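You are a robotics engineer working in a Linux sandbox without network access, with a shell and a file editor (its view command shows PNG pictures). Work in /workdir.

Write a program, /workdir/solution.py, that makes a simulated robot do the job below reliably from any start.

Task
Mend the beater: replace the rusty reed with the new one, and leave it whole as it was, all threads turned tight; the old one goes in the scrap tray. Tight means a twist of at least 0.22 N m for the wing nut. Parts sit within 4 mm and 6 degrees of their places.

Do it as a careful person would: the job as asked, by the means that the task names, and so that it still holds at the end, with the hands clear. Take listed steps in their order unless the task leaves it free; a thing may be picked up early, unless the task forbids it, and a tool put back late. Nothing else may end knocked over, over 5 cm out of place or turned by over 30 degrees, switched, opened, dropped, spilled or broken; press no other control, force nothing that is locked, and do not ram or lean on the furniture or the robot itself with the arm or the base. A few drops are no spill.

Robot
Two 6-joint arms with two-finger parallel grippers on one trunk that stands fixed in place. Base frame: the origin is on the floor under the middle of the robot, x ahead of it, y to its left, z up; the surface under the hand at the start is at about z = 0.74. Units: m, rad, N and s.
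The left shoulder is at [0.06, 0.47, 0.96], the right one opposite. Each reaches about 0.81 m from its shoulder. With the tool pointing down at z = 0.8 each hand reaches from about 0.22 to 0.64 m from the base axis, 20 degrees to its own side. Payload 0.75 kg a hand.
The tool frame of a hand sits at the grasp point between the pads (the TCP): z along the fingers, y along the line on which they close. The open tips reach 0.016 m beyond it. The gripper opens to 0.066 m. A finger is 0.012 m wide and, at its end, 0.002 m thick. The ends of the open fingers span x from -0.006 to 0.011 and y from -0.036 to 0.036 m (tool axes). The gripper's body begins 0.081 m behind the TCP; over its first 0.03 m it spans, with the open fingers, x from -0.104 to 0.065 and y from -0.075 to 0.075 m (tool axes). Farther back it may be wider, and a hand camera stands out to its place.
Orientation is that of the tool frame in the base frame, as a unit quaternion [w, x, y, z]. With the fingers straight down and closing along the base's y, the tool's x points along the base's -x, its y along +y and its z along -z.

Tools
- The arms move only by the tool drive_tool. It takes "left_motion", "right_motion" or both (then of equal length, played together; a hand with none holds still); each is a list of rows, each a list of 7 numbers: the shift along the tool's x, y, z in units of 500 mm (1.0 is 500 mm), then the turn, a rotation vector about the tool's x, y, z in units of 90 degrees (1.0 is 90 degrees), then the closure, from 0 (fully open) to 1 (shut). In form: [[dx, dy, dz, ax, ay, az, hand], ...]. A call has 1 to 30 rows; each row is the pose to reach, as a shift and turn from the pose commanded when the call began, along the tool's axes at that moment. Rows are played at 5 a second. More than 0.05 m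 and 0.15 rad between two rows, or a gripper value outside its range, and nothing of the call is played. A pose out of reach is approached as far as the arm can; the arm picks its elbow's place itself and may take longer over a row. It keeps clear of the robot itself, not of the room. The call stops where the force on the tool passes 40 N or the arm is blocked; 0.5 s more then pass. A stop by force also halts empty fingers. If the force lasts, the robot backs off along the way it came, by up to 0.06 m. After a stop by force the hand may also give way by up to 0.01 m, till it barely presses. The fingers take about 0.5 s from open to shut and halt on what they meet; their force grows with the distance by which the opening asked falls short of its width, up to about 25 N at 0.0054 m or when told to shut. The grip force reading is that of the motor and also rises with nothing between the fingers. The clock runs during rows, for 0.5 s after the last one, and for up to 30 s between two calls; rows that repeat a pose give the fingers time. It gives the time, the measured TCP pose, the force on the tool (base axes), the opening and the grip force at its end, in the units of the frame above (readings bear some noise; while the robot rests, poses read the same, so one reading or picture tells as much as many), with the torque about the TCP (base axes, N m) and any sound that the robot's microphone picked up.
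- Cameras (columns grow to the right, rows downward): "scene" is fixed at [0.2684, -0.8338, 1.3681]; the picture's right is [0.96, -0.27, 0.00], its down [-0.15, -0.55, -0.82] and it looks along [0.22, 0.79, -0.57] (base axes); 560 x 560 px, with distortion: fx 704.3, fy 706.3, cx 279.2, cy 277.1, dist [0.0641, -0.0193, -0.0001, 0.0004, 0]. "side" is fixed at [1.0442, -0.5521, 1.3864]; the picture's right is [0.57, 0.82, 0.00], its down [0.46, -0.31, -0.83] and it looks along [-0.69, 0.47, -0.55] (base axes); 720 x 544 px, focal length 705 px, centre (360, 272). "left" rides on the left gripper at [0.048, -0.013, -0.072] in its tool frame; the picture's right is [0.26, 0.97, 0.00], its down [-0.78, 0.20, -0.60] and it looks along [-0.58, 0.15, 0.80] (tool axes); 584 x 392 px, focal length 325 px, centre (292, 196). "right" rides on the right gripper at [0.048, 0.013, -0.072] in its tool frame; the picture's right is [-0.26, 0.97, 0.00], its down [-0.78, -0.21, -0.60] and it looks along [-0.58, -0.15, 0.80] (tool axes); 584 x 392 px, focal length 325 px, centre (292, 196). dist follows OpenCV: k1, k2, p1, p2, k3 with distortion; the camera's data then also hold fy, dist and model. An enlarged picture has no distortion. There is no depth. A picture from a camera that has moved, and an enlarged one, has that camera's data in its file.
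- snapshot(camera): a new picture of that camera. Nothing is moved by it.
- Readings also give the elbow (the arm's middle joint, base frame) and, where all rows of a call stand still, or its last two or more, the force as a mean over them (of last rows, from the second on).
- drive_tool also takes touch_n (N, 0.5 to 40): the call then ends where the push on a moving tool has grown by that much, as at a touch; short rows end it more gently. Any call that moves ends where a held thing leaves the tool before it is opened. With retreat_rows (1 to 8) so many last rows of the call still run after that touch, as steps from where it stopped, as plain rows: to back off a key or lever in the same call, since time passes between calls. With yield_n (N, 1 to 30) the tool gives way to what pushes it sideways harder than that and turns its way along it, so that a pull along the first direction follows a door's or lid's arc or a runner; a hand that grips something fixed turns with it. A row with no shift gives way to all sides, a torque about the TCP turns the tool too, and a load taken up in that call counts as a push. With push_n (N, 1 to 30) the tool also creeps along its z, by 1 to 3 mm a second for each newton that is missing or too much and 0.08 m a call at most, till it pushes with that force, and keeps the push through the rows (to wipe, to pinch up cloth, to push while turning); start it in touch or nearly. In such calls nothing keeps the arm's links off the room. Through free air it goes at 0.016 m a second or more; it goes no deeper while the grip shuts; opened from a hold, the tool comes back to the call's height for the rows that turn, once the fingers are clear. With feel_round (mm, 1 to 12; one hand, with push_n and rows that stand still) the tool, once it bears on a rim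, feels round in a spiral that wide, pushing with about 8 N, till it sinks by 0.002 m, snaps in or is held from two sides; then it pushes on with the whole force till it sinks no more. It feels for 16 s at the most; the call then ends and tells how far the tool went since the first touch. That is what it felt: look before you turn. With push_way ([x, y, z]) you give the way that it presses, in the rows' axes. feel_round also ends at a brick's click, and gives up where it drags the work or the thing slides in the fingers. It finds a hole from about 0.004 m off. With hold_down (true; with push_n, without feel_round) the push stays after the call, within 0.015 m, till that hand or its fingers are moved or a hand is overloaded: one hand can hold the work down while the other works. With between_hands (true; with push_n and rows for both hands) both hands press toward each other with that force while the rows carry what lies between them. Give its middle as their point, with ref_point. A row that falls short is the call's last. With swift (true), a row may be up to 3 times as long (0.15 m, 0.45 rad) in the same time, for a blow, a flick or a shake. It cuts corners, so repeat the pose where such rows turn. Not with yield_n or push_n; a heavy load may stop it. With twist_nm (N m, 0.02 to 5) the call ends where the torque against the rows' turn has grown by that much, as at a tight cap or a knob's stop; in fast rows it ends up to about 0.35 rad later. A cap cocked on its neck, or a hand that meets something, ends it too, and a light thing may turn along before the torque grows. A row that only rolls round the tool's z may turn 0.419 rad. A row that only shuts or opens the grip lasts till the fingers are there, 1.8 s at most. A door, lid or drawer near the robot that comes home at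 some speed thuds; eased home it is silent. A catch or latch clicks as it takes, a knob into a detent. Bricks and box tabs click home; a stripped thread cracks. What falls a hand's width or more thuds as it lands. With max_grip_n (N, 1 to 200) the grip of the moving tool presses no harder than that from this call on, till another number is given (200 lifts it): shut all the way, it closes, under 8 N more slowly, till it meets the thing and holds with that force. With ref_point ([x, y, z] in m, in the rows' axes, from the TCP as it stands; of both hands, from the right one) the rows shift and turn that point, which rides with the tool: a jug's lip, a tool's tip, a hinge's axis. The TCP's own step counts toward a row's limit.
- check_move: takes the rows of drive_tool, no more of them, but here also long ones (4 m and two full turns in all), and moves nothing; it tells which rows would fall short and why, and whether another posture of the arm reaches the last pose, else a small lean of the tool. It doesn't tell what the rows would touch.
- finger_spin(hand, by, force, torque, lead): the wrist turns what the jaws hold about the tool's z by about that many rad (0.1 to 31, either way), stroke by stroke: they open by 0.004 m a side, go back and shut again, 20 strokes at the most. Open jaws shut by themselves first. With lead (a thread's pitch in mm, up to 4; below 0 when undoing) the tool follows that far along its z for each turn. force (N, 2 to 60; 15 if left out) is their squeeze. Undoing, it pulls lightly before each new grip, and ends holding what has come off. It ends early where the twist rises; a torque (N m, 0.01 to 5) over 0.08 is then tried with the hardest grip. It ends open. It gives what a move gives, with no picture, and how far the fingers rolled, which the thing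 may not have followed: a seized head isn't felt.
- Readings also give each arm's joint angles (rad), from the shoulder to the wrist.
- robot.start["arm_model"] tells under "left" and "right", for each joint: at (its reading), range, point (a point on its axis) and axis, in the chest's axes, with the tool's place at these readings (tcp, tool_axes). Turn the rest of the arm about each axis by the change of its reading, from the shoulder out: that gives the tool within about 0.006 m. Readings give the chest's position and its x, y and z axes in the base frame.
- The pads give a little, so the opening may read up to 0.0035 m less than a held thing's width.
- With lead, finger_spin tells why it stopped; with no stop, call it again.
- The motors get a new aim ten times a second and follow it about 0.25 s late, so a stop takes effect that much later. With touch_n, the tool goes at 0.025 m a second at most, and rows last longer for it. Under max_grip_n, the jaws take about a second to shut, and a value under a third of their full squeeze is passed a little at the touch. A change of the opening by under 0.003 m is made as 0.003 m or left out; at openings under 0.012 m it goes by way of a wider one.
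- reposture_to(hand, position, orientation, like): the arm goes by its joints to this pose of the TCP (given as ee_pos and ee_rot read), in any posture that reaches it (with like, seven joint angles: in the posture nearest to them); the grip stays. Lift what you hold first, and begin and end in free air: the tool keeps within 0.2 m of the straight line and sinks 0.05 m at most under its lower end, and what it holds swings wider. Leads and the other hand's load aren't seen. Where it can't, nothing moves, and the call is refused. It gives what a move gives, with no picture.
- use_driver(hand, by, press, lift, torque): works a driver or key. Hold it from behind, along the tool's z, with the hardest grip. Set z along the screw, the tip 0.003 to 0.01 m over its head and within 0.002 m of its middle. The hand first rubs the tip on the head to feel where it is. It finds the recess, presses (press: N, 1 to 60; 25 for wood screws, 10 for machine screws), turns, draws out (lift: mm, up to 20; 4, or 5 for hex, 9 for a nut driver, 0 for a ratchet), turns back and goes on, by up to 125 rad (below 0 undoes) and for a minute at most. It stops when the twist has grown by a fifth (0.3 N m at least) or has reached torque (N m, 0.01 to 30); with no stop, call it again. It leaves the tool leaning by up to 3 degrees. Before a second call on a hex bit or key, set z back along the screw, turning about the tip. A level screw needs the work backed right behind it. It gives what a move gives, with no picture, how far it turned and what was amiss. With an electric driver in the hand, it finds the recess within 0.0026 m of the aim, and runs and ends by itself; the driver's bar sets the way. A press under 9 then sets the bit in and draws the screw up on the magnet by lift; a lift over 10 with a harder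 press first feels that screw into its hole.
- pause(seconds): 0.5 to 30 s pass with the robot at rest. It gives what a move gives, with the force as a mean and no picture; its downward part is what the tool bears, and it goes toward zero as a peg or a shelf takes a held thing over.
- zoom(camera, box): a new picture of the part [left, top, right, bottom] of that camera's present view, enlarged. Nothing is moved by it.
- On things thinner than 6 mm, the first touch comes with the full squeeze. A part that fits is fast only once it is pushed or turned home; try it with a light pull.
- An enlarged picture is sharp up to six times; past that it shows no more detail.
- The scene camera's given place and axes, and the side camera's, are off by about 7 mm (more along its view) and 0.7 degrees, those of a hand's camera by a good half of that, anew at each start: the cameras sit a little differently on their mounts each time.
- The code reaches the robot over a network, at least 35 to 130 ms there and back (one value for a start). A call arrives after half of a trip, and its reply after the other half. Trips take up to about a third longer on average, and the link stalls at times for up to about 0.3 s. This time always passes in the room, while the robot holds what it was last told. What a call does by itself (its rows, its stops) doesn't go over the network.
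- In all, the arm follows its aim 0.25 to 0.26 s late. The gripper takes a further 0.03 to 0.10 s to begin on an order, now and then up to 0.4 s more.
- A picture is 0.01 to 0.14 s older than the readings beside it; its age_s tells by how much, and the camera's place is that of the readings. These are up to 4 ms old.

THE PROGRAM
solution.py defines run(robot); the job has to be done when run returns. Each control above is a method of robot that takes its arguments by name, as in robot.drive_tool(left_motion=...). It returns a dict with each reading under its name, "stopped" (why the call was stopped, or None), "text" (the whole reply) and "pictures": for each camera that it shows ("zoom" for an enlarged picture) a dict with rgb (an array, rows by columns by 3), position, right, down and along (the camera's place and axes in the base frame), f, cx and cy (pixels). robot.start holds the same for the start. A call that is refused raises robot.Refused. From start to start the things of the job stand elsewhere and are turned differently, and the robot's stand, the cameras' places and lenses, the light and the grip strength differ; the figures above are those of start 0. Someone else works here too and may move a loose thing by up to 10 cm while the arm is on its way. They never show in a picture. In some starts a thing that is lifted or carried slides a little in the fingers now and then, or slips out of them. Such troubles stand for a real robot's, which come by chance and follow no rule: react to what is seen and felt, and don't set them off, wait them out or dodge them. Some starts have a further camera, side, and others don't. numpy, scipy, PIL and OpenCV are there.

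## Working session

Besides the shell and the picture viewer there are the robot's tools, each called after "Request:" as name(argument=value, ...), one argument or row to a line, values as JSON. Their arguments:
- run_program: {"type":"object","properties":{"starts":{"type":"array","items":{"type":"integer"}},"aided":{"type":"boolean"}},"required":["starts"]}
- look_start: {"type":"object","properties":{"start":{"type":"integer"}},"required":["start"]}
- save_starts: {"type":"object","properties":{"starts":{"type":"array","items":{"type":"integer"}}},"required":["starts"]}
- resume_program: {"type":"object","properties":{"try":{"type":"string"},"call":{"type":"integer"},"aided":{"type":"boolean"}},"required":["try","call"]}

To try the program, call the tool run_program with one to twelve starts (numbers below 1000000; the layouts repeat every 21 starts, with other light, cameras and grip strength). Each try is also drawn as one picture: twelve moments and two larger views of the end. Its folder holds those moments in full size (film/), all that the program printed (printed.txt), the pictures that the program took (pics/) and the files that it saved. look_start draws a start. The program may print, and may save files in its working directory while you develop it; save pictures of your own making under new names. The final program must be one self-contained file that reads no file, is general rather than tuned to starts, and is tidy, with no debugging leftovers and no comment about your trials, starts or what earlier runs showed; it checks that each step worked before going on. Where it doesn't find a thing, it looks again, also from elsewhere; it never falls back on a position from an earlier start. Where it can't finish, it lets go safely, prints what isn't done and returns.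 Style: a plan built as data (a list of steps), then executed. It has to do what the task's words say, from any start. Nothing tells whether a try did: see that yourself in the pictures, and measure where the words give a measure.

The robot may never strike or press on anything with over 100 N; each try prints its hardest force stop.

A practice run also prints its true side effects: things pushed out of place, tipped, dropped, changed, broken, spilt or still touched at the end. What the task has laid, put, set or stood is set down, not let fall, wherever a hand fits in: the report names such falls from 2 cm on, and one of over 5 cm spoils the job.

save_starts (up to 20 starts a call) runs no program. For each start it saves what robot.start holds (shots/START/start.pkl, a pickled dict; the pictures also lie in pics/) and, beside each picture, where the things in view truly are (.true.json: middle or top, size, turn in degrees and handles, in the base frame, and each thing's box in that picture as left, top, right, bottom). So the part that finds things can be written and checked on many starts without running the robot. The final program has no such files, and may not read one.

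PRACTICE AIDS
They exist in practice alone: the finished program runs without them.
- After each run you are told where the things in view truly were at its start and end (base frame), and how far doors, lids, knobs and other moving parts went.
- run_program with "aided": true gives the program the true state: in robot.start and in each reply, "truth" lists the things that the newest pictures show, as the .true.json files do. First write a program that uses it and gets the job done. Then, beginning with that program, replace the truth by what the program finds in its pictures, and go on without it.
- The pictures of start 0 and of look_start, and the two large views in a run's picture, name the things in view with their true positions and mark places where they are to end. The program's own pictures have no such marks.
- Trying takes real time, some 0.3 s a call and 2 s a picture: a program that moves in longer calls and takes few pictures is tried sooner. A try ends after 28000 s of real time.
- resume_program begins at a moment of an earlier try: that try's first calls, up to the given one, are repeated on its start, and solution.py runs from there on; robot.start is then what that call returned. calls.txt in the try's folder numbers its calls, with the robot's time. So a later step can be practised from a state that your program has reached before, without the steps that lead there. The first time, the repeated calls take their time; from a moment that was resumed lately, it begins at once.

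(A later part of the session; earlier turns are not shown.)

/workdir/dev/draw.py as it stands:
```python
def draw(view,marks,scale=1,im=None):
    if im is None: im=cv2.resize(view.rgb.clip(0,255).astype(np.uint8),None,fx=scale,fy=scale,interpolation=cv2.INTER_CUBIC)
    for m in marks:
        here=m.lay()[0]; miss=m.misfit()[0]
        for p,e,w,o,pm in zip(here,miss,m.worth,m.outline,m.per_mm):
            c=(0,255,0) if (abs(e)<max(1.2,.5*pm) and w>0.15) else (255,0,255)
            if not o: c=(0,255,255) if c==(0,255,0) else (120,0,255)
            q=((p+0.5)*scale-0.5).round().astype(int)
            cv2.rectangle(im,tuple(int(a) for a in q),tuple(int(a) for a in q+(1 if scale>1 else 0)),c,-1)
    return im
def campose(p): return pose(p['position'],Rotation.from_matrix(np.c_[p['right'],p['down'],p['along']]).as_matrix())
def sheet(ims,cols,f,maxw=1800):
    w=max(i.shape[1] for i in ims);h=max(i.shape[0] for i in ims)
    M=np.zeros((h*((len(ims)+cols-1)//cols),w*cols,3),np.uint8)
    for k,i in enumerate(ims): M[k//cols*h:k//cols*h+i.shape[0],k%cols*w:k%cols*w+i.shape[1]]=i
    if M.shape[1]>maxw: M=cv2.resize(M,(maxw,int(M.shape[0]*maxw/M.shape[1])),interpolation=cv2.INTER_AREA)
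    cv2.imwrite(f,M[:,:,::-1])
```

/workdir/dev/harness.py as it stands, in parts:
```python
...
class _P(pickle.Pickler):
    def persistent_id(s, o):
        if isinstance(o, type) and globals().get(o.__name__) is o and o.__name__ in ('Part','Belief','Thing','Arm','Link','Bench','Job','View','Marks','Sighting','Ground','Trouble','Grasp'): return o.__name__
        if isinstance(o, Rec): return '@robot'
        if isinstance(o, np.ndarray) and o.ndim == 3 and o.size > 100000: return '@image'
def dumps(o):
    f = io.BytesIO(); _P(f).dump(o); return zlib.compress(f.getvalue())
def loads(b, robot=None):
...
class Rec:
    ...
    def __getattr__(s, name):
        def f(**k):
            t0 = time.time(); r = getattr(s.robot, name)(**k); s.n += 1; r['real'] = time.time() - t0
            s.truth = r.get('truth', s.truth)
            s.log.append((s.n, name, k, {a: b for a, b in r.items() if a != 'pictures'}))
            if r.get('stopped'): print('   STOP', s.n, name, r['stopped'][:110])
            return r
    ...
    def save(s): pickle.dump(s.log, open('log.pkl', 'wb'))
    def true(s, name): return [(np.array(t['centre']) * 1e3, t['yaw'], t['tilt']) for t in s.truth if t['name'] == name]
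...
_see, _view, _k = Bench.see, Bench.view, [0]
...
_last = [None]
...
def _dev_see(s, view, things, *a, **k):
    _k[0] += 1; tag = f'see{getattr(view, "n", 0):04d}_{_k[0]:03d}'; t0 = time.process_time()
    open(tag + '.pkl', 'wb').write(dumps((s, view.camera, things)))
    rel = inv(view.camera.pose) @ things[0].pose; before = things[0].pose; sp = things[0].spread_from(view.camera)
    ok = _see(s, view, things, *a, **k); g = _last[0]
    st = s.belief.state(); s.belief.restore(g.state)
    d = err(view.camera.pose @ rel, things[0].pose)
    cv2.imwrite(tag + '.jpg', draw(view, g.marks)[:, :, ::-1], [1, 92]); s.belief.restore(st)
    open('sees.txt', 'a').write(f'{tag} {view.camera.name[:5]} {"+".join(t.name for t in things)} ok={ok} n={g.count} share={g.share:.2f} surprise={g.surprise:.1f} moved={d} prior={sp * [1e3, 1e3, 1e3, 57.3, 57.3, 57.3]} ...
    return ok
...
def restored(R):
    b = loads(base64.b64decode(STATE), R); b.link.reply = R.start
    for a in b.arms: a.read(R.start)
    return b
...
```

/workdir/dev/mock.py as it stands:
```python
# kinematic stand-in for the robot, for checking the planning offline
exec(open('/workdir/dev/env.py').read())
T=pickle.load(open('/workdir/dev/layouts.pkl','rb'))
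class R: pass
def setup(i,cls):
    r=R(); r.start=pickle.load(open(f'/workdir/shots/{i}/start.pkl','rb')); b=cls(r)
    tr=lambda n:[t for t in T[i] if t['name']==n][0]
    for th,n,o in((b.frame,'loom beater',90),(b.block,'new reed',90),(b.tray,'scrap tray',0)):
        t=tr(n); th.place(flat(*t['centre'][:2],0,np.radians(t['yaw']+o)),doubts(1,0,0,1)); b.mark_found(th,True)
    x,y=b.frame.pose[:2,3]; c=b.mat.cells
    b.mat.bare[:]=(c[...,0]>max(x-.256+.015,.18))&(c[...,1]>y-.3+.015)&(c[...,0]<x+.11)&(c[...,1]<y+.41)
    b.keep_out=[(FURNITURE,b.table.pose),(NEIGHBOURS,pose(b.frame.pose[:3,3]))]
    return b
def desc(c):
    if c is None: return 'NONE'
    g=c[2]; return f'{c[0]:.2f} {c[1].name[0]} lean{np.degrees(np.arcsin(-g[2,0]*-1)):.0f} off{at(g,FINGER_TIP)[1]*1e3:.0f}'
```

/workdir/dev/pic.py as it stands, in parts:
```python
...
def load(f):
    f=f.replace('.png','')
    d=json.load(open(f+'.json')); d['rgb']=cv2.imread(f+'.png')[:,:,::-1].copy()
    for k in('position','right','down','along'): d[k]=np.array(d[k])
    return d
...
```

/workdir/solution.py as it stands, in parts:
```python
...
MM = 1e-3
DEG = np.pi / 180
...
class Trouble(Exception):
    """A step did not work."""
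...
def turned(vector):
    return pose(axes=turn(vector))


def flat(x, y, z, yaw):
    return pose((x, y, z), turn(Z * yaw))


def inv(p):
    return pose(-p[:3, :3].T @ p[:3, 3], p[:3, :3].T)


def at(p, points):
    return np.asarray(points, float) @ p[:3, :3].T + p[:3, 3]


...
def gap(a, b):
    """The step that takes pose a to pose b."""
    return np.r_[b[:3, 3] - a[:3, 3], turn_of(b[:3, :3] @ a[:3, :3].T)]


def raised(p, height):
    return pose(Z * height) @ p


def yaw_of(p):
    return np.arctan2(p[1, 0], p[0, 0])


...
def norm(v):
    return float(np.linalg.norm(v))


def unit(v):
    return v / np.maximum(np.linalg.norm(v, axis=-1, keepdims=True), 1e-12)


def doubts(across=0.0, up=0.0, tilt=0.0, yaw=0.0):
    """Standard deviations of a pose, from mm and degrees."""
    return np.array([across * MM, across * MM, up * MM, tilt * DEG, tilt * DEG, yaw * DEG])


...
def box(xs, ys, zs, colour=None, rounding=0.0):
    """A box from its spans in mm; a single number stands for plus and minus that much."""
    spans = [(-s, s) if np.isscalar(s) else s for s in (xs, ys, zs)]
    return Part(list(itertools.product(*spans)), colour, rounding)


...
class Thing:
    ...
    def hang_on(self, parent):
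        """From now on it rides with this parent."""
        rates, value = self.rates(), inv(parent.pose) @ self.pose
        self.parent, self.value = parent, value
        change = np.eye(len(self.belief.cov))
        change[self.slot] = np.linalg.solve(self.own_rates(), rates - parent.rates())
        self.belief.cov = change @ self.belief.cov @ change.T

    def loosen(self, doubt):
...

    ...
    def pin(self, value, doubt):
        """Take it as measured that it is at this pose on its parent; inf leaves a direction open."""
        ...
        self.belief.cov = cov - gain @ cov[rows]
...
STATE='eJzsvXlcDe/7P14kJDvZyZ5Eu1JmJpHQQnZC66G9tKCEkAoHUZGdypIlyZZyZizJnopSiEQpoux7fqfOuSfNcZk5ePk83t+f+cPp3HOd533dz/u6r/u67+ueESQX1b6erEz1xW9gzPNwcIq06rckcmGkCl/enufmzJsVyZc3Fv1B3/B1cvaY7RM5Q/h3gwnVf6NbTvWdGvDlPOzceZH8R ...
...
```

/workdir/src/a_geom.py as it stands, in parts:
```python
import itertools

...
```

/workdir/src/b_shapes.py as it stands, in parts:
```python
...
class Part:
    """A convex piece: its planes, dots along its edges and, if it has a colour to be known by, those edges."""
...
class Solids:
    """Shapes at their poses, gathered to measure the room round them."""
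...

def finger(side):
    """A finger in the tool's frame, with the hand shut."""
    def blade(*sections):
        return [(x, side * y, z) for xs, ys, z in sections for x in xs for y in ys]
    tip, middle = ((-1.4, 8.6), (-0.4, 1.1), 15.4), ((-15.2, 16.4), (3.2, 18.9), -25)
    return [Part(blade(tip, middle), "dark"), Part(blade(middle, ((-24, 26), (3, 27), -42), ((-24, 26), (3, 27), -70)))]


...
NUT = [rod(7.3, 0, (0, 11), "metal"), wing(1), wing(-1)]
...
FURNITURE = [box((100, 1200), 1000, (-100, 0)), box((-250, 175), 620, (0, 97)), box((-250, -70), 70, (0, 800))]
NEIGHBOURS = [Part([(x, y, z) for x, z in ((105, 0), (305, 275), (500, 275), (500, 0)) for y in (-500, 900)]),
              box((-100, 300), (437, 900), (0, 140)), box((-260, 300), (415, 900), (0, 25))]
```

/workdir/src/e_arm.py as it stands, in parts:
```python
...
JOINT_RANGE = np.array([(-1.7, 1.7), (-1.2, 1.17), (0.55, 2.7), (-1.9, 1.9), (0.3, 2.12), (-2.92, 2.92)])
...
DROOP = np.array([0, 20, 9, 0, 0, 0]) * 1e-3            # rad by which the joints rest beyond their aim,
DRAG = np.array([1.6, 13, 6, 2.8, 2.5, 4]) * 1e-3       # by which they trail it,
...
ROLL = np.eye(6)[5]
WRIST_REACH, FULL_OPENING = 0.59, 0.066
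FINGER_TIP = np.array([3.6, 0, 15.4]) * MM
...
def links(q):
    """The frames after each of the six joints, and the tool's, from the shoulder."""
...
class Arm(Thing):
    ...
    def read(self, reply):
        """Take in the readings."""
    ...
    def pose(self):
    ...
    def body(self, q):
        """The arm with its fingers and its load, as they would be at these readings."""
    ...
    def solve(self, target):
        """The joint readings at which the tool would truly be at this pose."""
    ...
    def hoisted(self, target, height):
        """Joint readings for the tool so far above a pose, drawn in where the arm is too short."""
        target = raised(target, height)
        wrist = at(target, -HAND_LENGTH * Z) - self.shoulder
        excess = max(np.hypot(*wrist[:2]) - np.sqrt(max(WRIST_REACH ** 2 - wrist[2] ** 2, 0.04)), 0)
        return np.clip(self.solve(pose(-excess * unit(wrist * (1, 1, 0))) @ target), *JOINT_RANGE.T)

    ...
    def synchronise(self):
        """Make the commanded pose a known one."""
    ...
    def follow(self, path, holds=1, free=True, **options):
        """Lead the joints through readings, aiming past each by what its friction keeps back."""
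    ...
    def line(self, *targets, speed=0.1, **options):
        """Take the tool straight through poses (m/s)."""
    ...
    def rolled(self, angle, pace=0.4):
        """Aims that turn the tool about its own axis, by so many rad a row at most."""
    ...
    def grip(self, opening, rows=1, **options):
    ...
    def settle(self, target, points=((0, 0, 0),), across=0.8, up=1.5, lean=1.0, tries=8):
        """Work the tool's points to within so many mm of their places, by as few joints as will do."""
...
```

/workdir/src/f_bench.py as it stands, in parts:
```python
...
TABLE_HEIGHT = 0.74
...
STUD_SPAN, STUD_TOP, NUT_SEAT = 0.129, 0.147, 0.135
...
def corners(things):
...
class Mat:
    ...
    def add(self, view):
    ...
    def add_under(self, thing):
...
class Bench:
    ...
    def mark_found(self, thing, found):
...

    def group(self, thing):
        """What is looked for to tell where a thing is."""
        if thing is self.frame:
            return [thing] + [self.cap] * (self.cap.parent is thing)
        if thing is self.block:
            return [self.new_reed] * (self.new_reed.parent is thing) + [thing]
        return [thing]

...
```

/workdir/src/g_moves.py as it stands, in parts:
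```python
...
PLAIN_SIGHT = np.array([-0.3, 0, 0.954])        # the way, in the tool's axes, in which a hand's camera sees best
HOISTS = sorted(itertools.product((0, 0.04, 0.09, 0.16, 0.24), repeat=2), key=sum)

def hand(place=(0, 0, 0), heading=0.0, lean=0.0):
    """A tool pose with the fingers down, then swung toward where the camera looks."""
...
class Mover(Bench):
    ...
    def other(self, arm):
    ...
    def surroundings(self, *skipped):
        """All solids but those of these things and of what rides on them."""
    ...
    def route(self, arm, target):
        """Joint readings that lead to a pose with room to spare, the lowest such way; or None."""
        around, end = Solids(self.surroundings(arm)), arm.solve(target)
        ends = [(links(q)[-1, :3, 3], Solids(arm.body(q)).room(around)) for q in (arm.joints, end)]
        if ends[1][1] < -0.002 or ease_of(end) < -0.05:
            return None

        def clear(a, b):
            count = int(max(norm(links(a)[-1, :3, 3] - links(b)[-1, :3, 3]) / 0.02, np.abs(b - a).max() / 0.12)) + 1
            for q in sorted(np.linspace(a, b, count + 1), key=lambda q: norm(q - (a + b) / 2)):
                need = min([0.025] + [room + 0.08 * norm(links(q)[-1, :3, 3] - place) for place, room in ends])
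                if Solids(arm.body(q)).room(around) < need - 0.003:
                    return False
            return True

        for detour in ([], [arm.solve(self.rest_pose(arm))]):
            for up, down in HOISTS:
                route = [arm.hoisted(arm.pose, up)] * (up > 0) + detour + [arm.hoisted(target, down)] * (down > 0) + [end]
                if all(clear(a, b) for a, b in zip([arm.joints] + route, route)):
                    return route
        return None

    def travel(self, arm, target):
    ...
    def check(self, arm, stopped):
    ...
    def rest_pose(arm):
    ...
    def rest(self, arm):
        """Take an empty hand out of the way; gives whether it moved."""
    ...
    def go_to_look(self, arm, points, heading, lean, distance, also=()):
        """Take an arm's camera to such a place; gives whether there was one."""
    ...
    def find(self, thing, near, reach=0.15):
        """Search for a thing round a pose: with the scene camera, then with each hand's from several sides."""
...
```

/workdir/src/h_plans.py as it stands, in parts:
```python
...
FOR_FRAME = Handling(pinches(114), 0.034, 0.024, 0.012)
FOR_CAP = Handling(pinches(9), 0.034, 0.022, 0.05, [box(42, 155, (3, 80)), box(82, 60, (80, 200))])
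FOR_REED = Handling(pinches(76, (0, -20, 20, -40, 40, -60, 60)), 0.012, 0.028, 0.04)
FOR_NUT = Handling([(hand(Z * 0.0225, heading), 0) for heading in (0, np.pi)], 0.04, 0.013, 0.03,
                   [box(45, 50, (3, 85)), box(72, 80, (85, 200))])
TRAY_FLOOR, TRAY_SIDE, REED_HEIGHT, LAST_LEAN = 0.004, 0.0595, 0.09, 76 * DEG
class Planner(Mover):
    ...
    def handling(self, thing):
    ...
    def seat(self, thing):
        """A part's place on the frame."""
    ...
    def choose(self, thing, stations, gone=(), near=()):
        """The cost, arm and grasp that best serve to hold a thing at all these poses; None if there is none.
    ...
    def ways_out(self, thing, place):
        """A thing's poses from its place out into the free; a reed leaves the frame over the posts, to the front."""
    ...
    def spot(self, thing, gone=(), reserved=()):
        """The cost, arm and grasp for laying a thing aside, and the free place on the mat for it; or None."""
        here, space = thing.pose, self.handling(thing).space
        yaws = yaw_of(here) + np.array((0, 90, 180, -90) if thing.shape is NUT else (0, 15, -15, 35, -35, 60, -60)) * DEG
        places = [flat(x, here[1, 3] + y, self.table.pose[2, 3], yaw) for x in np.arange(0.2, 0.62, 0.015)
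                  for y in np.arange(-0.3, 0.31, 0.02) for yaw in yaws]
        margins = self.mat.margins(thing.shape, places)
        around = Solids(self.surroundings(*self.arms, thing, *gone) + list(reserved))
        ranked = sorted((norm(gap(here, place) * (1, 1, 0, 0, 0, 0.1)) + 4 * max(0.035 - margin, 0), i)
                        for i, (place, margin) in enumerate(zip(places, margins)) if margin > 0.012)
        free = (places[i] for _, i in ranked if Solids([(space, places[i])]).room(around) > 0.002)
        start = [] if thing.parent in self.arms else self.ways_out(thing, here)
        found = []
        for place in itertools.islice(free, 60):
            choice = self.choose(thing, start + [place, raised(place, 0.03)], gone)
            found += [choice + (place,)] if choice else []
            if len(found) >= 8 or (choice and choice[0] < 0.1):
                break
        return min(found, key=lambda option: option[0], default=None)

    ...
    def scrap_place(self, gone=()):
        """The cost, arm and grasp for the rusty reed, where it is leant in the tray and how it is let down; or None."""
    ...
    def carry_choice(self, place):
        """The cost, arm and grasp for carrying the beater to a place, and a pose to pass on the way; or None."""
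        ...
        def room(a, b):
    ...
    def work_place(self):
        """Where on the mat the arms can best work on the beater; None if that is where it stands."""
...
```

```bash
cd /workdir; python - <<'E'
def sub(f,a,b):
    s=open(f).read(); assert a in s,(f,a); open(f,'w').write(s.replace(a,b,1))
f='src/e_arm.py'
sub(f,'"""Joint readings for the tool so far above a pose, drawn in where the arm is too short."""','"""The pose so far above another, drawn in where the arm is too short."""')
sub(f,"return np.clip(self.solve(pose(-excess * unit(wrist * (1, 1, 0))) @ target), *JOINT_RANGE.T)","return pose(-excess * unit(wrist * (1, 1, 0))) @ target")
f='src/g_moves.py'
sub(f,'''        for detour in ([], [arm.solve(self.rest_pose(arm))]):
            for up, down in HOISTS:
                route = [arm.hoisted(arm.pose, up)] * (up > 0) + detour + [arm.hoisted(target, down)] * (down > 0) + [end]
''','''        for detour in ([], [self.rest_pose(arm)]):
            for up, down in HOISTS:
                stops = [arm.hoisted(arm.pose, up)] * (up > 0) + detour + [arm.hoisted(target, down)] * (down > 0)
                route = [np.clip(arm.solve(stop), *JOINT_RANGE.T) for stop in stops] + [end]
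''')
sub('src/f_bench.py','''    def group(self, thing):''','''    def base_of(self, thing):
        """What stands on the table, or is held, and bears a thing."""
        return thing if thing.parent is self.table or thing.parent in self.arms else self.base_of(thing.parent)

    def group(self, thing):''')
E
cat > src/i_job.py <<'E'


# ---------------------------------------------------------------- the job

INF = np.inf
PITCH, THREAD_TURNS, TIGHT = 0.001, 6, 0.36
MOVED, SLID = doubts(22, yaw=7), doubts(3, 3, 4, 4)


class Job(Planner):
    """The steps. Each can be begun again after trouble, and goes on from what is then known."""

    def __init__(self, robot):
        super().__init__(robot)
        self.home, self.astray = None, set()

    # ---- looking

    def survey(self):
        """Find the beater, and learn from views of it how each arm and camera truly stand."""
        middle = flat(0.46, 0, TABLE_HEIGHT, 0)
        for arm in self.arms:
            arm.synchronise()
        if not self.search(self.lenses[self.scene], self.frame, middle, 0.4):
            self.find(self.frame, middle, 0.4)
        self.keep_out[1:] = [(NEIGHBOURS, pose(self.frame.pose[:3, 3]))]
        for arm in sorted(self.arms, key=lambda arm: -abs(arm.pose[1, 3])):
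            self.rest(arm)
        for arm in self.arms:
            shown = 0
            for heading, lean, distance, aside in ((-20, 12, 0.32, 0.05), (-90, 10, 0.27, 0.05), (90, -10, 0.25, 0.12),
                                                   (-160, 0, 0.25, 0.1)):
                points = at(self.frame.pose, np.array([(0, 0, 0), (0, 0.08, 0.13), (0, -0.08, 0.13)]) + Y * aside * arm.sign)
                if self.go_to_look(arm, points, heading * DEG * arm.sign, lean * DEG, distance):
                    view = self.view(arm.camera)
                    self.see(view, arm.fingers)
                    if self.see_again(view, self.frame, MOVED) or (shown and self.search(view, self.frame, self.frame.pose, 0.15)):
                        self.mat.add(view)
                        shown += 1
            self.rest(arm)
            if shown < 2:
                raise Trouble(f"the {arm.name} hand's camera does not show the beater")
        view = self.view(self.scene)
        if self.see(view, self.group(self.frame)):
            self.mat.add(view)

    def locate(self, thing, aside):
        """Find a thing that stands beside the beater, and have a hand's camera confirm it."""
        if not thing.found:
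            self.find(thing, self.frame.pose @ flat(0, aside, 0, 90 * DEG), 0.3)
        arm = self.left if thing.pose[1, 3] > 0 else self.right
        points, shown = corners(self.group(thing)), 0
        for heading in (-90 * arm.sign, 0):
            if self.go_to_look(arm, points, heading * DEG, 15 * DEG, 0.3):
                view = self.view(arm.camera)
                shown += self.see_again(view, thing, MOVED)
                self.mat.add(view)
        self.rest(arm)
        if not shown:
            self.mark_found(thing, False)
            raise Trouble(f"the {thing.name} is not where it seemed to be")

    def confirm(self, camera, thing, points=None):
        """Look at a thing that stands; it is trouble if it, or what bears it, has gone or been moved."""
        base = self.base_of(thing)
        was, view = base.pose, self.view(camera, points)
        if not self.see_again(view, base, MOVED):
            self.astray.add(base)
            raise Trouble(f"the {base.name} is not where it was")
        if thing not in self.group(base):
            self.see(view, [thing])
        if norm(gap(was, base.pose) * (1, 1, 1, 0.1, 0.1, 0.1)) > 0.012:
            raise Trouble(f"the {base.name} has been moved")
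        return view

    def see_load(self, arm, view):
        return self.see_again(view, arm.load, SLID, FINGER_TIP)

    # ---- taking and leaving

    def reach_for(self, arm, thing, grasp):
        """Bring the open hand round a thing, looking on the way."""
        self.rest(self.other(arm))
        self.travel(arm, arm.hoisted(thing.pose @ grasp, 0.08))
        arm.opening = self.handling(thing).opening
        self.confirm(arm.camera, thing)
        self.check(arm, arm.line(raised(thing.pose @ grasp, 0.024), speed=0.07))
        self.confirm(arm.camera, thing)
        self.check(arm, arm.line(thing.pose @ grasp, speed=0.03))
        self.confirm(arm.camera, thing)
        arm.settle(thing.pose @ grasp, [FINGER_TIP], 1.0, 1.5, 1.3, 6)

    def shut_on(self, arm, thing):
        """Grip a thing and take it over."""
        width = self.handling(thing).width
        arm.grip(max(width - 0.009, 0), 4)
        if not -0.004 < arm.width - width < 0.002:
            raise Trouble(f"the {arm.name} hand did not get hold of the {thing.name}")
        thing.hang_on(arm)
        thing.loosen(np.r_[0.3 * MM, 1 * MM, 0.3 * MM, 0.7 * DEG, 0.7 * DEG, 0.7 * DEG], FINGER_TIP)
        arm.load = thing

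    def lift_out(self, arm, thing, grasp):
        """Take a thing out of its seat or off the mat, and see how it lies in the hand."""
        base = self.base_of(thing)
        self.reach_for(arm, thing, grasp)
        way = self.ways_out(thing, thing.pose)
        self.shut_on(arm, thing)
        self.raise_load(arm, way, base)

    def raise_load(self, arm, way, base):
        self.check(arm, arm.line(*[place @ inv(way[0]) @ arm.pose for place in way[1:]], speed=0.03))
        view = self.view(arm.camera)
        if base is not arm.load:
            base.loosen(doubts(1, yaw=0.4))
            self.see(view, self.group(base))
        arm.load.loosen(doubts(0.7, 0.7, 1.5, 1.5), FINGER_TIP)
        self.see_load(arm, view)

    def let_go(self, arm, parent):
        """Open the hand; the thing then stands level on the table or in the frame."""
        thing, arm.load = arm.load, None
        arm.grip(self.handling(thing).opening, 3)
        thing.hang_on(parent)
        thing.loosen(doubts(1.5, 10, 5, 1.5))
        height = self.seat(thing)[2, 3] if parent is self.frame else 0
        thing.pin(flat(*thing.value[:2, 3], height, yaw_of(thing.value)), doubts(INF, 0, 0, INF))

    def withdraw(self, arm):
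        self.check(arm, arm.line(raised(arm.pose, 0.025), arm.hoisted(arm.pose, 0.06), speed=0.06))

    def lay(self, arm, place):
        """Set the load down on the mat."""
        thing = arm.load
        self.travel(arm, raised(place, 0.03) @ inv(thing.value))
        self.see_load(arm, self.view(arm.camera))
        self.check(arm, arm.line(raised(place, 0.006) @ inv(thing.value), speed=0.04))
        self.check(arm, arm.line(raised(place, -0.0015) @ inv(thing.value), speed=0.015, free=False))
        self.let_go(arm, self.table)
        self.withdraw(arm)
        self.confirm(arm.camera, thing)

    # ---- the beater as a whole

    def carry(self, place):
        """Lift the beater a little by its cap and set it down at a place."""
        choice = self.carry_choice(place)
        if choice is None:
            raise Trouble("there is no free way for the beater")
        _, arm, grasp, via = choice
        self.reach_for(arm, self.frame, grasp)
        self.mat.add_under(self.frame)
        self.home = self.frame.pose if self.home is None else self.home
        self.shut_on(arm, self.frame)
        unloaded, start, grasp = arm.offset.copy(), arm.pose, inv(self.frame.value)
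        for _ in range(5):
            self.check(arm, arm.line(raised(start, FOR_FRAME.lift), speed=0.03))
            if gap(start, arm.pose)[2] > 0.75 * FOR_FRAME.lift:
                break
        self.check(arm, arm.line(*(raised(stop @ grasp, FOR_FRAME.lift) for stop in (via, place)), speed=0.05))
        self.check(arm, arm.line(place @ grasp, speed=0.02, free=False))
        arm.offset = unloaded
        self.check(arm, arm.follow(np.linspace(arm.joints, arm.solve(place @ grasp), 1), free=False))
        self.let_go(arm, self.table)
        self.frame.loosen(doubts(3, yaw=1.5))
        self.withdraw(arm)
        self.confirm(arm.camera, self.frame)

    def fetch_beater(self):
        place = self.work_place()
        if place is not None:
            self.carry(place)

    def return_beater(self):
        if self.home is not None:
            self.carry(self.home)

    # ---- the nuts

    def grasp_for_turning(self, nut, way):
        """The arm for a nut on its stud, and the grasp from which its wrist can roll this way."""
        choice = self.choose(nut, self.ways_out(nut, nut.pose))
        if choice is None:
            raise Trouble(f"no arm reaches the {nut.name}")
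        arm = choice[1]
        return arm, min((grasp for grasp, _ in FOR_NUT.grasps), key=lambda g: abs(way * arm.solve(nut.pose @ g)[5] + 0.5))

    def stroke(self, arm, nut, way, again=True, pace=0.4, **options):
        """Grip the nut, turn it by up to half a turn, and go back for the next; gives the angle and any stop."""
        start, angle = arm.joints[5], way * min(np.pi, 2.0 - way * arm.joints[5])
        forth = [arm.aim] * 3 + arm.rolled(angle, pace)
        forth += forth[-1:]
        back = [forth[-1] - ROLL * way * np.pi * share for share in np.r_[0, np.linspace(0, 1, 9)]] * again
        stopped = arm.drive(forth + back, [FOR_NUT.width - 0.009] * len(forth) + [FOR_NUT.opening] * len(back), **options)
        angle = arm.joints[5] - start if stopped else angle
        nut.value = raised(nut.value, -angle / (2 * np.pi) * PITCH) @ turned(-Z * angle)
        return abs(angle), stopped

    def recentre(self, arm, nut):
        """Look at the nut between the open fingers and set the hand on it again."""
        self.frame.loosen(doubts(1, yaw=0.3))
        nut.loosen(doubts(0, 0.1, 0, 4))
        self.confirm(arm.camera, nut)
        grasp = min((grasp for grasp, _ in FOR_NUT.grasps), key=lambda g: norm(gap(arm.pose, nut.pose @ g)))
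        arm.settle(nut.pose @ grasp, [FINGER_TIP], 1.2, 1.5, 2, 4)

    def unscrew(self, side):
        nut = self.nuts[side]
        if nut.parent is self.frame:
            arm, grasp = self.grasp_for_turning(nut, -1)
            self.reach_for(arm, nut, grasp)
            free_height = NUT_SEAT + (THREAD_TURNS + 0.2) * PITCH
            for count in itertools.count(1):
                last = nut.value[2, 3] > free_height - 0.3 * PITCH
                self.check(arm, self.stroke(arm, nut, -1, not last)[1])
                if last:
                    break
                if count % 3 == 1:
                    self.recentre(arm, nut)
            way = self.ways_out(nut, nut.pose)
            self.shut_on(arm, nut)
            self.raise_load(arm, way, self.frame)
        if nut.parent in self.arms:
            cap_choice = self.spot(self.cap, list(self.nuts.values()))
            choice = self.spot(nut, reserved=[(FOR_CAP.space, cap_choice[3])] if cap_choice else [])
            if choice is None:
                raise Trouble(f"there is no free place for the {nut.name}")
            self.lay(choice[1], choice[3])

    # ---- the cap and the reeds

    def remove_cap(self):
        choice = self.spot(self.cap)
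        if choice is None:
            raise Trouble("there is no free place for the cap")
        _, arm, grasp, place = choice
        if self.cap.parent is self.frame:
            self.lift_out(arm, self.cap, grasp)
        self.lay(arm, place)

    def scrap_reed(self):
        reed = self.old_reed
        for _ in range(2):
            choice = self.scrap_place()
            if choice is None:
                raise Trouble("no arm can take the rusty reed to the tray")
            _, arm, grasp, place, path = choice
            if reed.parent is not arm:
                self.lift_out(arm, reed, grasp)
        self.travel(arm, raised(place, 0.04) @ inv(reed.value))
        was = self.tray.pose
        self.see_load(arm, self.confirm(arm.camera, self.tray))
        onto = self.tray.pose @ inv(was)
        self.check(arm, arm.line(raised(onto @ place, 0.008) @ inv(reed.value), speed=0.04))
        self.check(arm, arm.line(onto @ place @ inv(reed.value), speed=0.015, free=False))
        path = [onto @ stop @ inv(reed.value) for stop in path]
        arm.drive([arm.aim] * 6, np.linspace(0.018, FULL_OPENING, 6))
        arm.load = None
        reed.hang_on(self.tray)
        reed.found = False
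        self.check(arm, arm.line(*path, speed=0.03, free=False))
        self.withdraw(arm)
        self.view(arm.camera)
E
cat > src/z_run.py <<'E'


PLAN = [("find the beater", Job.survey),
        ("find the new reed", lambda job: job.locate(job.block, -0.22)),
        ("find the scrap tray", lambda job: job.locate(job.tray, 0.27)),
        ("bring the beater within reach", Job.fetch_beater),
        ("take off the right nut", lambda job: job.unscrew("right")),
        ("take off the left nut", lambda job: job.unscrew("left")),
        ("take off the cap", Job.remove_cap),
        ("lay the rusty reed in the tray", Job.scrap_reed)]
E
cat > dev/go.py <<'E'
def tr(R,*names):
    return ' '.join(f'{n.split()[-1]}{p.round().astype(int).tolist()}{y:.0f}/{t}' for n in names for p,y,t in R.true(n))
def run(robot):
    R=Rec(robot,N0); first=0
    if STATE: job=restored(R); first=job.step
    else: job=Job(R)
    try:
        for i,(words,step) in enumerate(PLAN):
            if i<first or i>=LAST: continue
            job.step=i; open(f'state{i}_{R.n}.pkl','wb').write(dumps(job))
            print(f'[{i}] {words} call {R.n} t {job.link.reply["clock"]:.0f}',flush=True)
            step(job)
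        job.step=i+1; open(f'state{i+1}_{R.n}.pkl','wb').write(dumps(job)); print('end',R.n,job.link.reply['clock'])
    except Exception: print(traceback.format_exc()[-900:]); open('stateX.pkl','wb').write(dumps(job))
    finally: R.save()
E
cat > build.py <<'E'
import sys,glob,base64,re,os
src=''.join(open(f).read() for f in sorted(glob.glob('/workdir/src/*.py')))
if len(sys.argv)>1:
    src+=open('/workdir/dev/harness.py').read()+open('/workdir/dev/draw.py').read()
    if len(sys.argv)>2:
        src+='STATE=%r\n'%base64.b64encode(open(sys.argv[2],'rb').read()).decode()
        src+='N0=%s\n'%re.findall(r'_(\d+)\.pkl',sys.argv[2])[0]
    else: src+='STATE=None\nN0=0\n'
    src+='LAST=%s\n'%os.environ.get('LAST','99')
    src+=open('/workdir/dev/'+sys.argv[1]).read()
open('/workdir/solution.py','w').write(src); compile(src,'s','exec'); print(len(src.splitlines()),'lines')
E
sed -i "s/'Ground','Trouble','Grasp'/'Mat','Trouble','Handling','Mover','Planner','Solids'/" dev/harness.py
python - <<'E'
f='/workdir/dev/harness.py'
s=open(f).read()
# shapes are shared by name, so that a resumed state picks up the current ones
s=s.replace("        if isinstance(o, Rec): return '@robot'","        if isinstance(o, Rec): return '@robot'\n        if isinstance(o, list):\n            for n in ('FRAME','CAP','NUT','BLOCK','TRAY','PALM','FURNITURE','NEIGHBOURS'):\n                if o is globals()[n]: return n")
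s=s.replace("ok = _see(s, view, things, *a, **k); g = _last[0]\n","_last[0] = None; ok = _see(s, view, things, *a, **k); g = _last[0]\n    if g is None: open('sees.txt', 'a').write(f'{tag} {view.camera.name[:5]} {things[0].name} too few\\n'); return ok\n")
s=s.replace("            if r.get('stopped')","            if s.n % 20 == 0: s.save()\n            if r.get('stopped')")
open(f,'w').write(s)
E
cat > /tmp/t5.py <<'E'
# whole plan on an ideal kinematic robot, vision replaced
exec(open('/workdir/dev/mock.py').read())
class Fake(Job):
    def view(s,c,points=None): s.pics+=1; return s.lenses[c]
    def see(s,*a,**k): return True
    def see_again(s,*a,**k): return True
    def search(s,*a,**k): return True
def fake(i):
    b=setup(i,Fake); b.pics=0; b.rows=0; b.calls=0; b.mat.add=lambda v:None
    def call(tool,**k): return {'stopped':None}
    b.link.call=call
    for a in b.arms:
        def drive(aims,openings=None,a=a,**o):
            op=np.broadcast_to(a.opening if openings is None else openings,len(aims)); b.rows+=len(aims); b.calls+=1
            a.aim=aims[-1]; a.opening=float(op[-1]); a.joints=a.aim+DROOP-DRAG*a.way; a.cached=None
            a.width=max(a.opening,0.011) if a.opening<.01 else a.opening+.008 if abs(a.opening-.025)<1e-4 or abs(a.opening-.031)<1e-4 else a.opening
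            for s,t in zip((-1,1),a.fingers): t.value=pose(Y*s*a.width/2)
        a.drive=drive
    return b
for i in [int(a) for a in sys.argv[1:]] or range(21):
    b=fake(i); out=[]; t0=time.time()
    try:
        for w,step in PLAN: step(b); out.append(round(b.rows*.2+b.calls*.6))
    except Trouble as e: out+=[w,str(e)]
    print(i,out,'pics',b.pics,'nuts',[(n.pose[:2,3]*1e3).round().tolist() for n in b.nuts.values()],f'{time.time()-t0:.0f}s',flush=True)
E
python /tmp/t5.py
```

```text
0 [52, 58, 68, 90, 176, 272, 296, 329] pics 50 nuts [[305.0, 159.0], [530.0, -279.0]] 5s
1 [58, 68, 80, 100, 186, 280, 303, 337] pics 50 nuts [[305.0, 237.0], [545.0, -217.0]] 6s
2 [57, 66, 76, 94, 187, 'take off the left nut', 'there is no free place for the left nut'] pics 36 nuts [[350.0, 24.0], [320.0, -334.0]] 6s
3 [59, 64, 73, 91, 181, 275, 297, 326] pics 50 nuts [[500.0, 174.0], [485.0, -104.0]] 7s
4 [59, 69, 81, 99, 'take off the right nut', 'there is no free place for the right nut'] pics 25 nuts [[350.0, 89.0], [350.0, -169.0]] 6s
5 [60, 70, 81, 99, 189, 282, 305, 333] pics 50 nuts [[485.0, 144.0], [485.0, -94.0]] 7s
6 [60, 66, 79, 79, 'take off the right nut', 'there is no free place for the right nut'] pics 21 nuts [[410.0, 174.0], [410.0, -84.0]] 2s
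7 [60, 72, 83, 83, 'take off the right nut', 'there is no free place for the right nut'] pics 21 nuts [[410.0, 174.0], [410.0, -84.0]] 2s
8 [59, 69, 80, 98, 188, 282, 304, 332] pics 50 nuts [[500.0, 159.0], [485.0, -79.0]] 7s
9 [58, 74, 86, 104, 'take off the right nut', 'there is no free place for the right nut'] pics 26 nuts [[306.0, -4.0], [394.0, -246.0]] 4s
10 [57, 67, 78, 96, 'take off the right nut', 'there is no free place for the right nut'] pics 25 nuts [[350.0, 24.0], [350.0, -234.0]] 5s
11 [59, 69, 82, 100, 186, 281, 307, 342] pics 50 nuts [[485.0, 79.0], [500.0, -159.0]] 8s
12 [60, 70, 79, 97, 187, 281, 304, 332] pics 50 nuts [[500.0, 174.0], [485.0, -64.0]] 7s
13 [57, 63, 74, 93, 'take off the right nut', 'there is no free place for the right nut'] pics 26 nuts [[306.0, 16.0], [394.0, -226.0]] 5s
14 [51, 61, 72, 91, 'take off the right nut', 'there is no free place for the right nut'] pics 25 nuts [[370.0, -26.0], [370.0, -284.0]] 12s
15 [59, 69, 82, 100, 190, 284, 306, 333] pics 50 nuts [[500.0, 164.0], [485.0, -114.0]] 7s
16 [59, 70, 79, 97, 'take off the right nut', 'there is no free place for the right nut'] pics 25 nuts [[360.0, 74.0], [360.0, -184.0]] 5s
17 [57, 64, 74, 92, 177, 271, 297, 'lay the rusty reed in the tray', 'the left arm finds no free way'] pics 48 nuts [[290.0, 184.0], [500.0, -214.0]] 6s
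18 [60, 75, 85, 85, 'take off the right nut', 'there is no free place for the right nut'] pics 21 nuts [[410.0, 124.0], [410.0, -134.0]] 2s
19 [60, 74, 85, 103, 189, 283, 303, 332] pics 50 nuts [[500.0, 94.0], [485.0, -144.0]] 8s
20 [59, 75, 85, 102, 188, 'take off the left nut', 'there is no free place for the left nut'] pics 36 nuts [[370.0, 104.0], [500.0, -154.0]] 6s
```

```bash
cd /workdir; python - <<'E'
def sub(f,a,b):
    s=open(f).read(); assert a in s,(f,a); open(f,'w').write(s.replace(a,b,1))
f='src/h_plans.py'
sub(f,'''0.04, 0.013, 0.03,
                   [box(45, 50, (3, 85)), box(72, 80, (85, 200))])''','''0.04, 0.013, 0.03, [box(25, 40, (3, 40))])''')
sub(f,"for place in itertools.islice(free, 60):","for place in itertools.islice(free, 60 if start else 2000):")
sub(f,"if len(found) >= 8 or","if len(found) >= (8 if start else 40) or")
sub('src/i_job.py',"reserved=[(FOR_CAP.space, cap_choice[3])]","reserved=[(FOR_CAP.space[:1], cap_choice[3])]")
E
python /tmp/t5.py
```

```text
0 [52, 58, 68, 90, 176, 273, 297, 330] pics 50 nuts [[320.0, 119.0], [515.0, -279.0]] 6s
1 [58, 68, 80, 100, 185, 282, 308, 341] pics 50 nuts [[305.0, 197.0], [500.0, -157.0]] 6s
2 [57, 66, 76, 94, 185, 282, 307, 340] pics 50 nuts [[275.0, 104.0], [365.0, -354.0]] 6s
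3 [59, 64, 73, 91, 181, 275, 297, 326] pics 50 nuts [[485.0, 174.0], [485.0, -104.0]] 7s
4 [59, 69, 81, 99, 188, 282, 307, 341] pics 50 nuts [[500.0, 129.0], [290.0, -289.0]] 8s
5 [60, 70, 81, 99, 189, 283, 305, 333] pics 50 nuts [[455.0, 164.0], [470.0, -94.0]] 7s
6 [60, 66, 79, 79, 166, 264, 284, 312] pics 46 nuts [[290.0, 254.0], [275.0, -144.0]] 3s
7 [60, 72, 83, 83, 171, 268, 289, 318] pics 46 nuts [[275.0, 414.0], [275.0, -144.0]] 4s
8 [59, 69, 80, 98, 191, 285, 307, 335] pics 50 nuts [[455.0, 199.0], [470.0, -79.0]] 7s
9 [58, 74, 86, 104, 201, 'take off the left nut', 'there is no free place for the left nut'] pics 36 nuts [[306.0, -4.0], [260.0, -226.0]] 5s
10 [57, 67, 78, 96, 186, 282, 304, 337] pics 50 nuts [[470.0, 244.0], [260.0, -254.0]] 7s
11 [59, 69, 82, 100, 186, 280, 306, 341] pics 50 nuts [[470.0, 99.0], [485.0, -199.0]] 8s
12 [60, 70, 79, 97, 188, 282, 304, 333] pics 50 nuts [[455.0, 214.0], [275.0, -204.0]] 7s
13 [57, 63, 74, 93, 185, 277, 301, 335] pics 50 nuts [[290.0, 116.0], [290.0, -226.0]] 6s
14 [51, 61, 72, 91, 177, 266, 289, 332] pics 49 nuts [[560.0, -206.0], [560.0, -264.0]] 15s
15 [59, 69, 82, 100, 193, 293, 316, 343] pics 50 nuts [[335.0, 224.0], [470.0, -114.0]] 8s
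16 [59, 70, 79, 97, 187, 284, 308, 343] pics 50 nuts [[320.0, 314.0], [260.0, -304.0]] 8s
17 [57, 64, 74, 92, 177, 271, 296, 'lay the rusty reed in the tray', 'the left arm finds no free way'] pics 48 nuts [[305.0, 164.0], [500.0, -214.0]] 6s
18 [60, 75, 85, 85, 'take off the right nut', 'there is no free place for the right nut'] pics 21 nuts [[410.0, 124.0], [410.0, -134.0]] 2s
19 [60, 74, 85, 103, 189, 284, 303, 332] pics 50 nuts [[485.0, 114.0], [485.0, -144.0]] 8s
20 [59, 75, 85, 102, 188, 282, 307, 341] pics 50 nuts [[275.0, 184.0], [485.0, -154.0]] 7s
```

```bash
cd /workdir; python - <<'E'
def sub(f,a,b):
    s=open(f).read(); assert a in s,(f,a); open(f,'w').write(s.replace(a,b,1))
f='src/h_plans.py'
sub(f,"[box(25, 40, (3, 40))]","[box(14, 26, (3, 25))]")
sub(f,"[box(42, 155, (3, 80)), box(82, 60, (80, 200))]","[box(25, 154, (3, 60)), box(52, 30, (3, 80)), box(78, 30, (80, 200))]")
sub('src/i_job.py',"reserved=[(FOR_CAP.space[:1], cap_choice[3])]","reserved=[(FOR_CAP.space, cap_choice[3])]")
E
python /tmp/t5.py | cut -c1-150; cat > /tmp/t6.py <<'E'
import sys; sys.argv=['x','17']
exec(open('/tmp/t5.py').read())
a=b.left; c=b.scrap_place(); tgt=raised(c[3],.04)@inv(b.old_reed.value); around=Solids(b.surroundings(a))
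print(mm if 0 else '',a.joints,a.solve(tgt),[Solids(a.body(q)).room(around) for q in (a.joints,a.solve(tgt))])
for sh,w in b.surroundings(a): print(len(sh),w[:3,3],[round(Solids(a.body(q)).room(Solids([(sh,w)]))*1e3) for q in (a.joints,a.solve(tgt))])
E
python /tmp/t6.py
```

```text
0 [52, 58, 68, 90, 182, 274, 297, 329] pics 50 nuts [[320.0, 117.0], [500.0, -297.0]] 6s
1 [58, 68, 80, 100, 186, 280, 305, 339] pics 50 nuts [[320.0, 219.0], [515.0, -179.0]] 6s
2 [57, 66, 76, 94, 188, 'take off the left nut', 'the left arm finds no free way'] pics 36 nuts [[328.0, 22.0], [530.0, -252.0]] 6s
3 [59, 64, 73, 92, 181, 278, 300, 329] pics 50 nuts [[515.0, 174.0], [500.0, -104.0]] 8s
4 [59, 69, 81, 98, 184, 277, 302, 337] pics 50 nuts [[485.0, 144.0], [500.0, -154.0]] 8s
5 [60, 70, 81, 99, 189, 283, 305, 333] pics 50 nuts [[455.0, 164.0], [470.0, -94.0]] 8s
6 [60, 66, 79, 79, 166, 260, 283, 311] pics 46 nuts [[320.0, 234.0], [275.0, -144.0]] 3s
7 [60, 72, 83, 83, 171, 264, 286, 315] pics 46 nuts [[485.0, 254.0], [275.0, -144.0]] 4s
8 [59, 69, 80, 98, 188, 284, 306, 335] pics 50 nuts [[515.0, 179.0], [500.0, -79.0]] 8s
9 [58, 74, 86, 104, 197, 288, 312, 346] pics 50 nuts [[260.0, 176.0], [485.0, -306.0]] 6s
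10 [57, 67, 78, 96, 189, 281, 304, 337] pics 50 nuts [[395.0, 242.0], [530.0, -252.0]] 7s
11 [59, 69, 82, 100, 186, 281, 307, 342] pics 50 nuts [[470.0, 119.0], [290.0, -199.0]] 8s
12 [60, 70, 79, 97, 187, 282, 304, 333] pics 50 nuts [[515.0, 174.0], [275.0, -204.0]] 7s
13 [57, 63, 74, 93, 186, 278, 301, 335] pics 50 nuts [[290.0, 131.0], [290.0, -211.0]] 6s
14 [51, 61, 72, 91, 177, 266, 289, 332] pics 49 nuts [[530.0, -206.0], [530.0, -264.0]] 14s
15 [59, 69, 82, 101, 190, 284, 307, 334] pics 50 nuts [[320.0, 224.0], [470.0, -114.0]] 7s
16 [59, 70, 79, 97, 183, 277, 301, 336] pics 50 nuts [[440.0, 114.0], [515.0, -184.0]] 7s
17 [57, 64, 74, 92, 177, 272, 297, 'lay the rusty reed in the tray', 'the left arm finds no free way'] pics 48 nuts [[320.0, 162.0], [470.0, -232.0]] 
18 [60, 75, 85, 85, 'take off the right nut', 'there is no free place for the right nut'] pics 21 nuts [[410.0, 124.0], [410.0, -134.0]] 2s
19 [60, 74, 85, 103, 189, 282, 305, 334] pics 50 nuts [[485.0, 134.0], [485.0, -144.0]] 7s
20 [59, 75, 85, 102, 188, 282, 307, 341] pics 50 nuts [[275.0, 164.0], [485.0, -154.0]] 7s
17 [57, 64, 74, 92, 177, 272, 297, 'lay the rusty reed in the tray', 'the left arm finds no free way'] pics 48 nuts [[320.0, 162.0], [470.0, -232.0]] 6s
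 [-1.02  0.52  1.17 -0.22  1.23  0.77] [-0.76  0.59  1.42  0.51  1.18 -0.91] [np.float64(0.024000000000000188), np.float64(-0.012131304004697203)]
4 [ 0.3  -0.38  1.1 ] [100, 100]
1 [ 0.06 -0.47  0.96] [100, 100]
1 [-0.   -0.49  1.26] [100, 100]
2 [ 0.32 -0.4   1.1 ] [100, 100]
2 [ 0.28 -0.36  1.1 ] [100, 100]
6 [ 0.35 -0.05  0.74] [24, 49]
1 [ 0.46 -0.06  0.74] [100, 100]
3 [0.32 0.16 0.74] [100, 64]
3 [ 0.47 -0.23  0.74] [100, 100]
2 [ 0.41 -0.33  0.74] [100, 100]
3 [ 0.41 -0.33  0.75] [100, 100]
1 [0.5  0.18 0.74] [100, 19]
3 [0.   0.   0.74] [66, 44]
3 [ 0.46 -0.1   0.74] [100, -12]
```

```bash
cd /workdir; python - <<'E'
def sub(f,a,b):
    s=open(f).read(); assert a in s,(f,a); open(f,'w').write(s.replace(a,b,1))
f='src/h_plans.py'
sub(f,"yaws = yaw_of(here) + np.array((0, 90, 180, -90) if thing.shape is NUT else (0, 15, -15, 35, -35, 60, -60)) * DEG",
"yaws = np.arange(0, 360, 45) * DEG if thing.shape is NUT else yaw_of(here) + np.arange(-60, 61, 15) * DEG")
sub(f,"norm(gap(here, place) * (1, 1, 0, 0, 0, 0.1))","norm(gap(here, place) * (1, 1, 0, 0, 0, 0.1 * (thing is self.cap)))")
sub('src/b_shapes.py','''NEIGHBOURS = [Part([(x, y, z) for x, z in ((105, 0), (305, 275), (500, 275), (500, 0)) for y in (-500, 900)]),
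              box(''','''NEIGHBOURS = [leaflet(105, (-400, 175)), leaflet(180, (175, 900)),
              box(''')
sub('src/b_shapes.py','''def finger(side):''','''def leaflet(foot, ys):
    return Part([(foot + x, y, z) for x, z in ((0, 0), (195, 275), (350, 275), (350, 0)) for y in ys])


def finger(side):''')
f='src/g_moves.py'
sub(f,"room + 0.08 * norm(links(q)[-1, :3, 3] - place) for","room + 0.15 * norm(links(q)[-1, :2, 3] - place) for")
sub(f,"ends = [(links(q)[-1, :3, 3],","ends = [(links(q)[-1, :2, 3],")
sub(f,"HOISTS = sorted(itertools.product((0, 0.04, 0.09, 0.16, 0.24), repeat=2), key=sum)","HOIST, HOISTS = 0.045, sorted(itertools.product(range(6), repeat=2), key=sum)")
sub(f,"stops = [arm.hoisted(arm.pose, up)] * (up > 0) + detour + [arm.hoisted(target, down)] * (down > 0)",
"""stops = ([arm.hoisted(arm.pose, HOIST * (i + 1)) for i in range(up)] + detour
                         + [arm.hoisted(target, HOIST * (down - i)) for i in range(down)])""")
sub(f,"if all(clear(a, b) for a, b in zip([arm.joints] + route, route)):","if all(clear(tuple(a), tuple(b)) for a, b in zip([arm.joints] + route, route)):")
sub(f,"""        def clear(a, b):
            count = int(max(norm(links(a)[-1, :3, 3] - links(b)[-1, :3, 3]) / 0.02, np.abs(b - a).max() / 0.12)) + 1
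            for q in sorted(np.linspace(a, b, count + 1), key=lambda q: norm(q - (a + b) / 2)):""","""        @functools.cache
        def clear(a, b):
            count = int(max(norm(links(a)[-1, :3, 3] - links(b)[-1, :3, 3]) / 0.02, np.abs(np.subtract(b, a)).max() / 0.12))
            for q in np.linspace(a, b, count + 2)[1:]:""")
sub('src/a_geom.py','import itertools','import functools\nimport itertools')
E
python /tmp/t5.py | cut -c1-150
```

```text
0 [52, 58, 68, 90, 182, 276, 299, 332] pics 50 nuts [[335.0, 117.0], [455.0, -297.0]] 6s
1 [58, 68, 80, 100, 188, 287, 314, 347] pics 50 nuts [[320.0, 199.0], [500.0, -159.0]] 7s
2 [57, 66, 76, 94, 189, 279, 302, 335] pics 50 nuts [[260.0, 82.0], [365.0, -332.0]] 7s
3 [59, 64, 73, 92, 182, 279, 299, 329] pics 50 nuts [[275.0, 234.0], [260.0, -204.0]] 8s
4 [59, 69, 81, 98, 186, 281, 304, 338] pics 50 nuts [[485.0, 144.0], [485.0, -154.0]] 8s
5 [60, 70, 81, 99, 191, 289, 308, 337] pics 50 nuts [[425.0, 204.0], [455.0, -94.0]] 8s
6 [60, 66, 79, 79, 166, 266, 287, 315] pics 46 nuts [[335.0, 234.0], [290.0, -164.0]] 4s
7 [60, 72, 83, 83, 172, 273, 294, 323] pics 46 nuts [[485.0, 234.0], [260.0, -84.0]] 4s
8 [59, 69, 80, 98, 194, 294, 314, 343] pics 50 nuts [[275.0, 219.0], [260.0, -219.0]] 8s
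9 [58, 74, 86, 104, 199, 289, 313, 346] pics 50 nuts [[260.0, 136.0], [470.0, -306.0]] 7s
10 [57, 67, 78, 96, 194, 288, 309, 343] pics 50 nuts [[410.0, 222.0], [260.0, -212.0]] 7s
11 [59, 69, 82, 100, 187, 283, 306, 340] pics 50 nuts [[455.0, 99.0], [425.0, -199.0]] 8s
12 [60, 70, 79, 97, 191, 290, 310, 340] pics 50 nuts [[275.0, 234.0], [260.0, -164.0]] 8s
13 [57, 63, 74, 93, 185, 282, 306, 340] pics 50 nuts [[305.0, 131.0], [290.0, -231.0]] 7s
14 [51, 61, 72, 91, 179, 264, 288, 331] pics 49 nuts [[530.0, -206.0], [515.0, -264.0]] 14s
15 [59, 69, 82, 101, 194, 293, 312, 340] pics 50 nuts [[425.0, 204.0], [455.0, -114.0]] 8s
16 [59, 70, 79, 97, 185, 279, 302, 336] pics 50 nuts [[275.0, 134.0], [500.0, -184.0]] 8s
17 [57, 64, 74, 92, 179, 276, 299, 334] pics 50 nuts [[305.0, 142.0], [395.0, -232.0]] 6s
18 [60, 75, 85, 85, 174, 271, 292, 322] pics 46 nuts [[335.0, 184.0], [260.0, -134.0]] 4s
19 [60, 74, 85, 103, 192, 289, 308, 337] pics 50 nuts [[485.0, 134.0], [485.0, -144.0]] 8s
20 [59, 75, 85, 102, 191, 291, 317, 350] pics 50 nuts [[290.0, 164.0], [470.0, -154.0]] 8s
```

```bash
cd /workdir; python build.py go.py
```

```text
1594 lines
```

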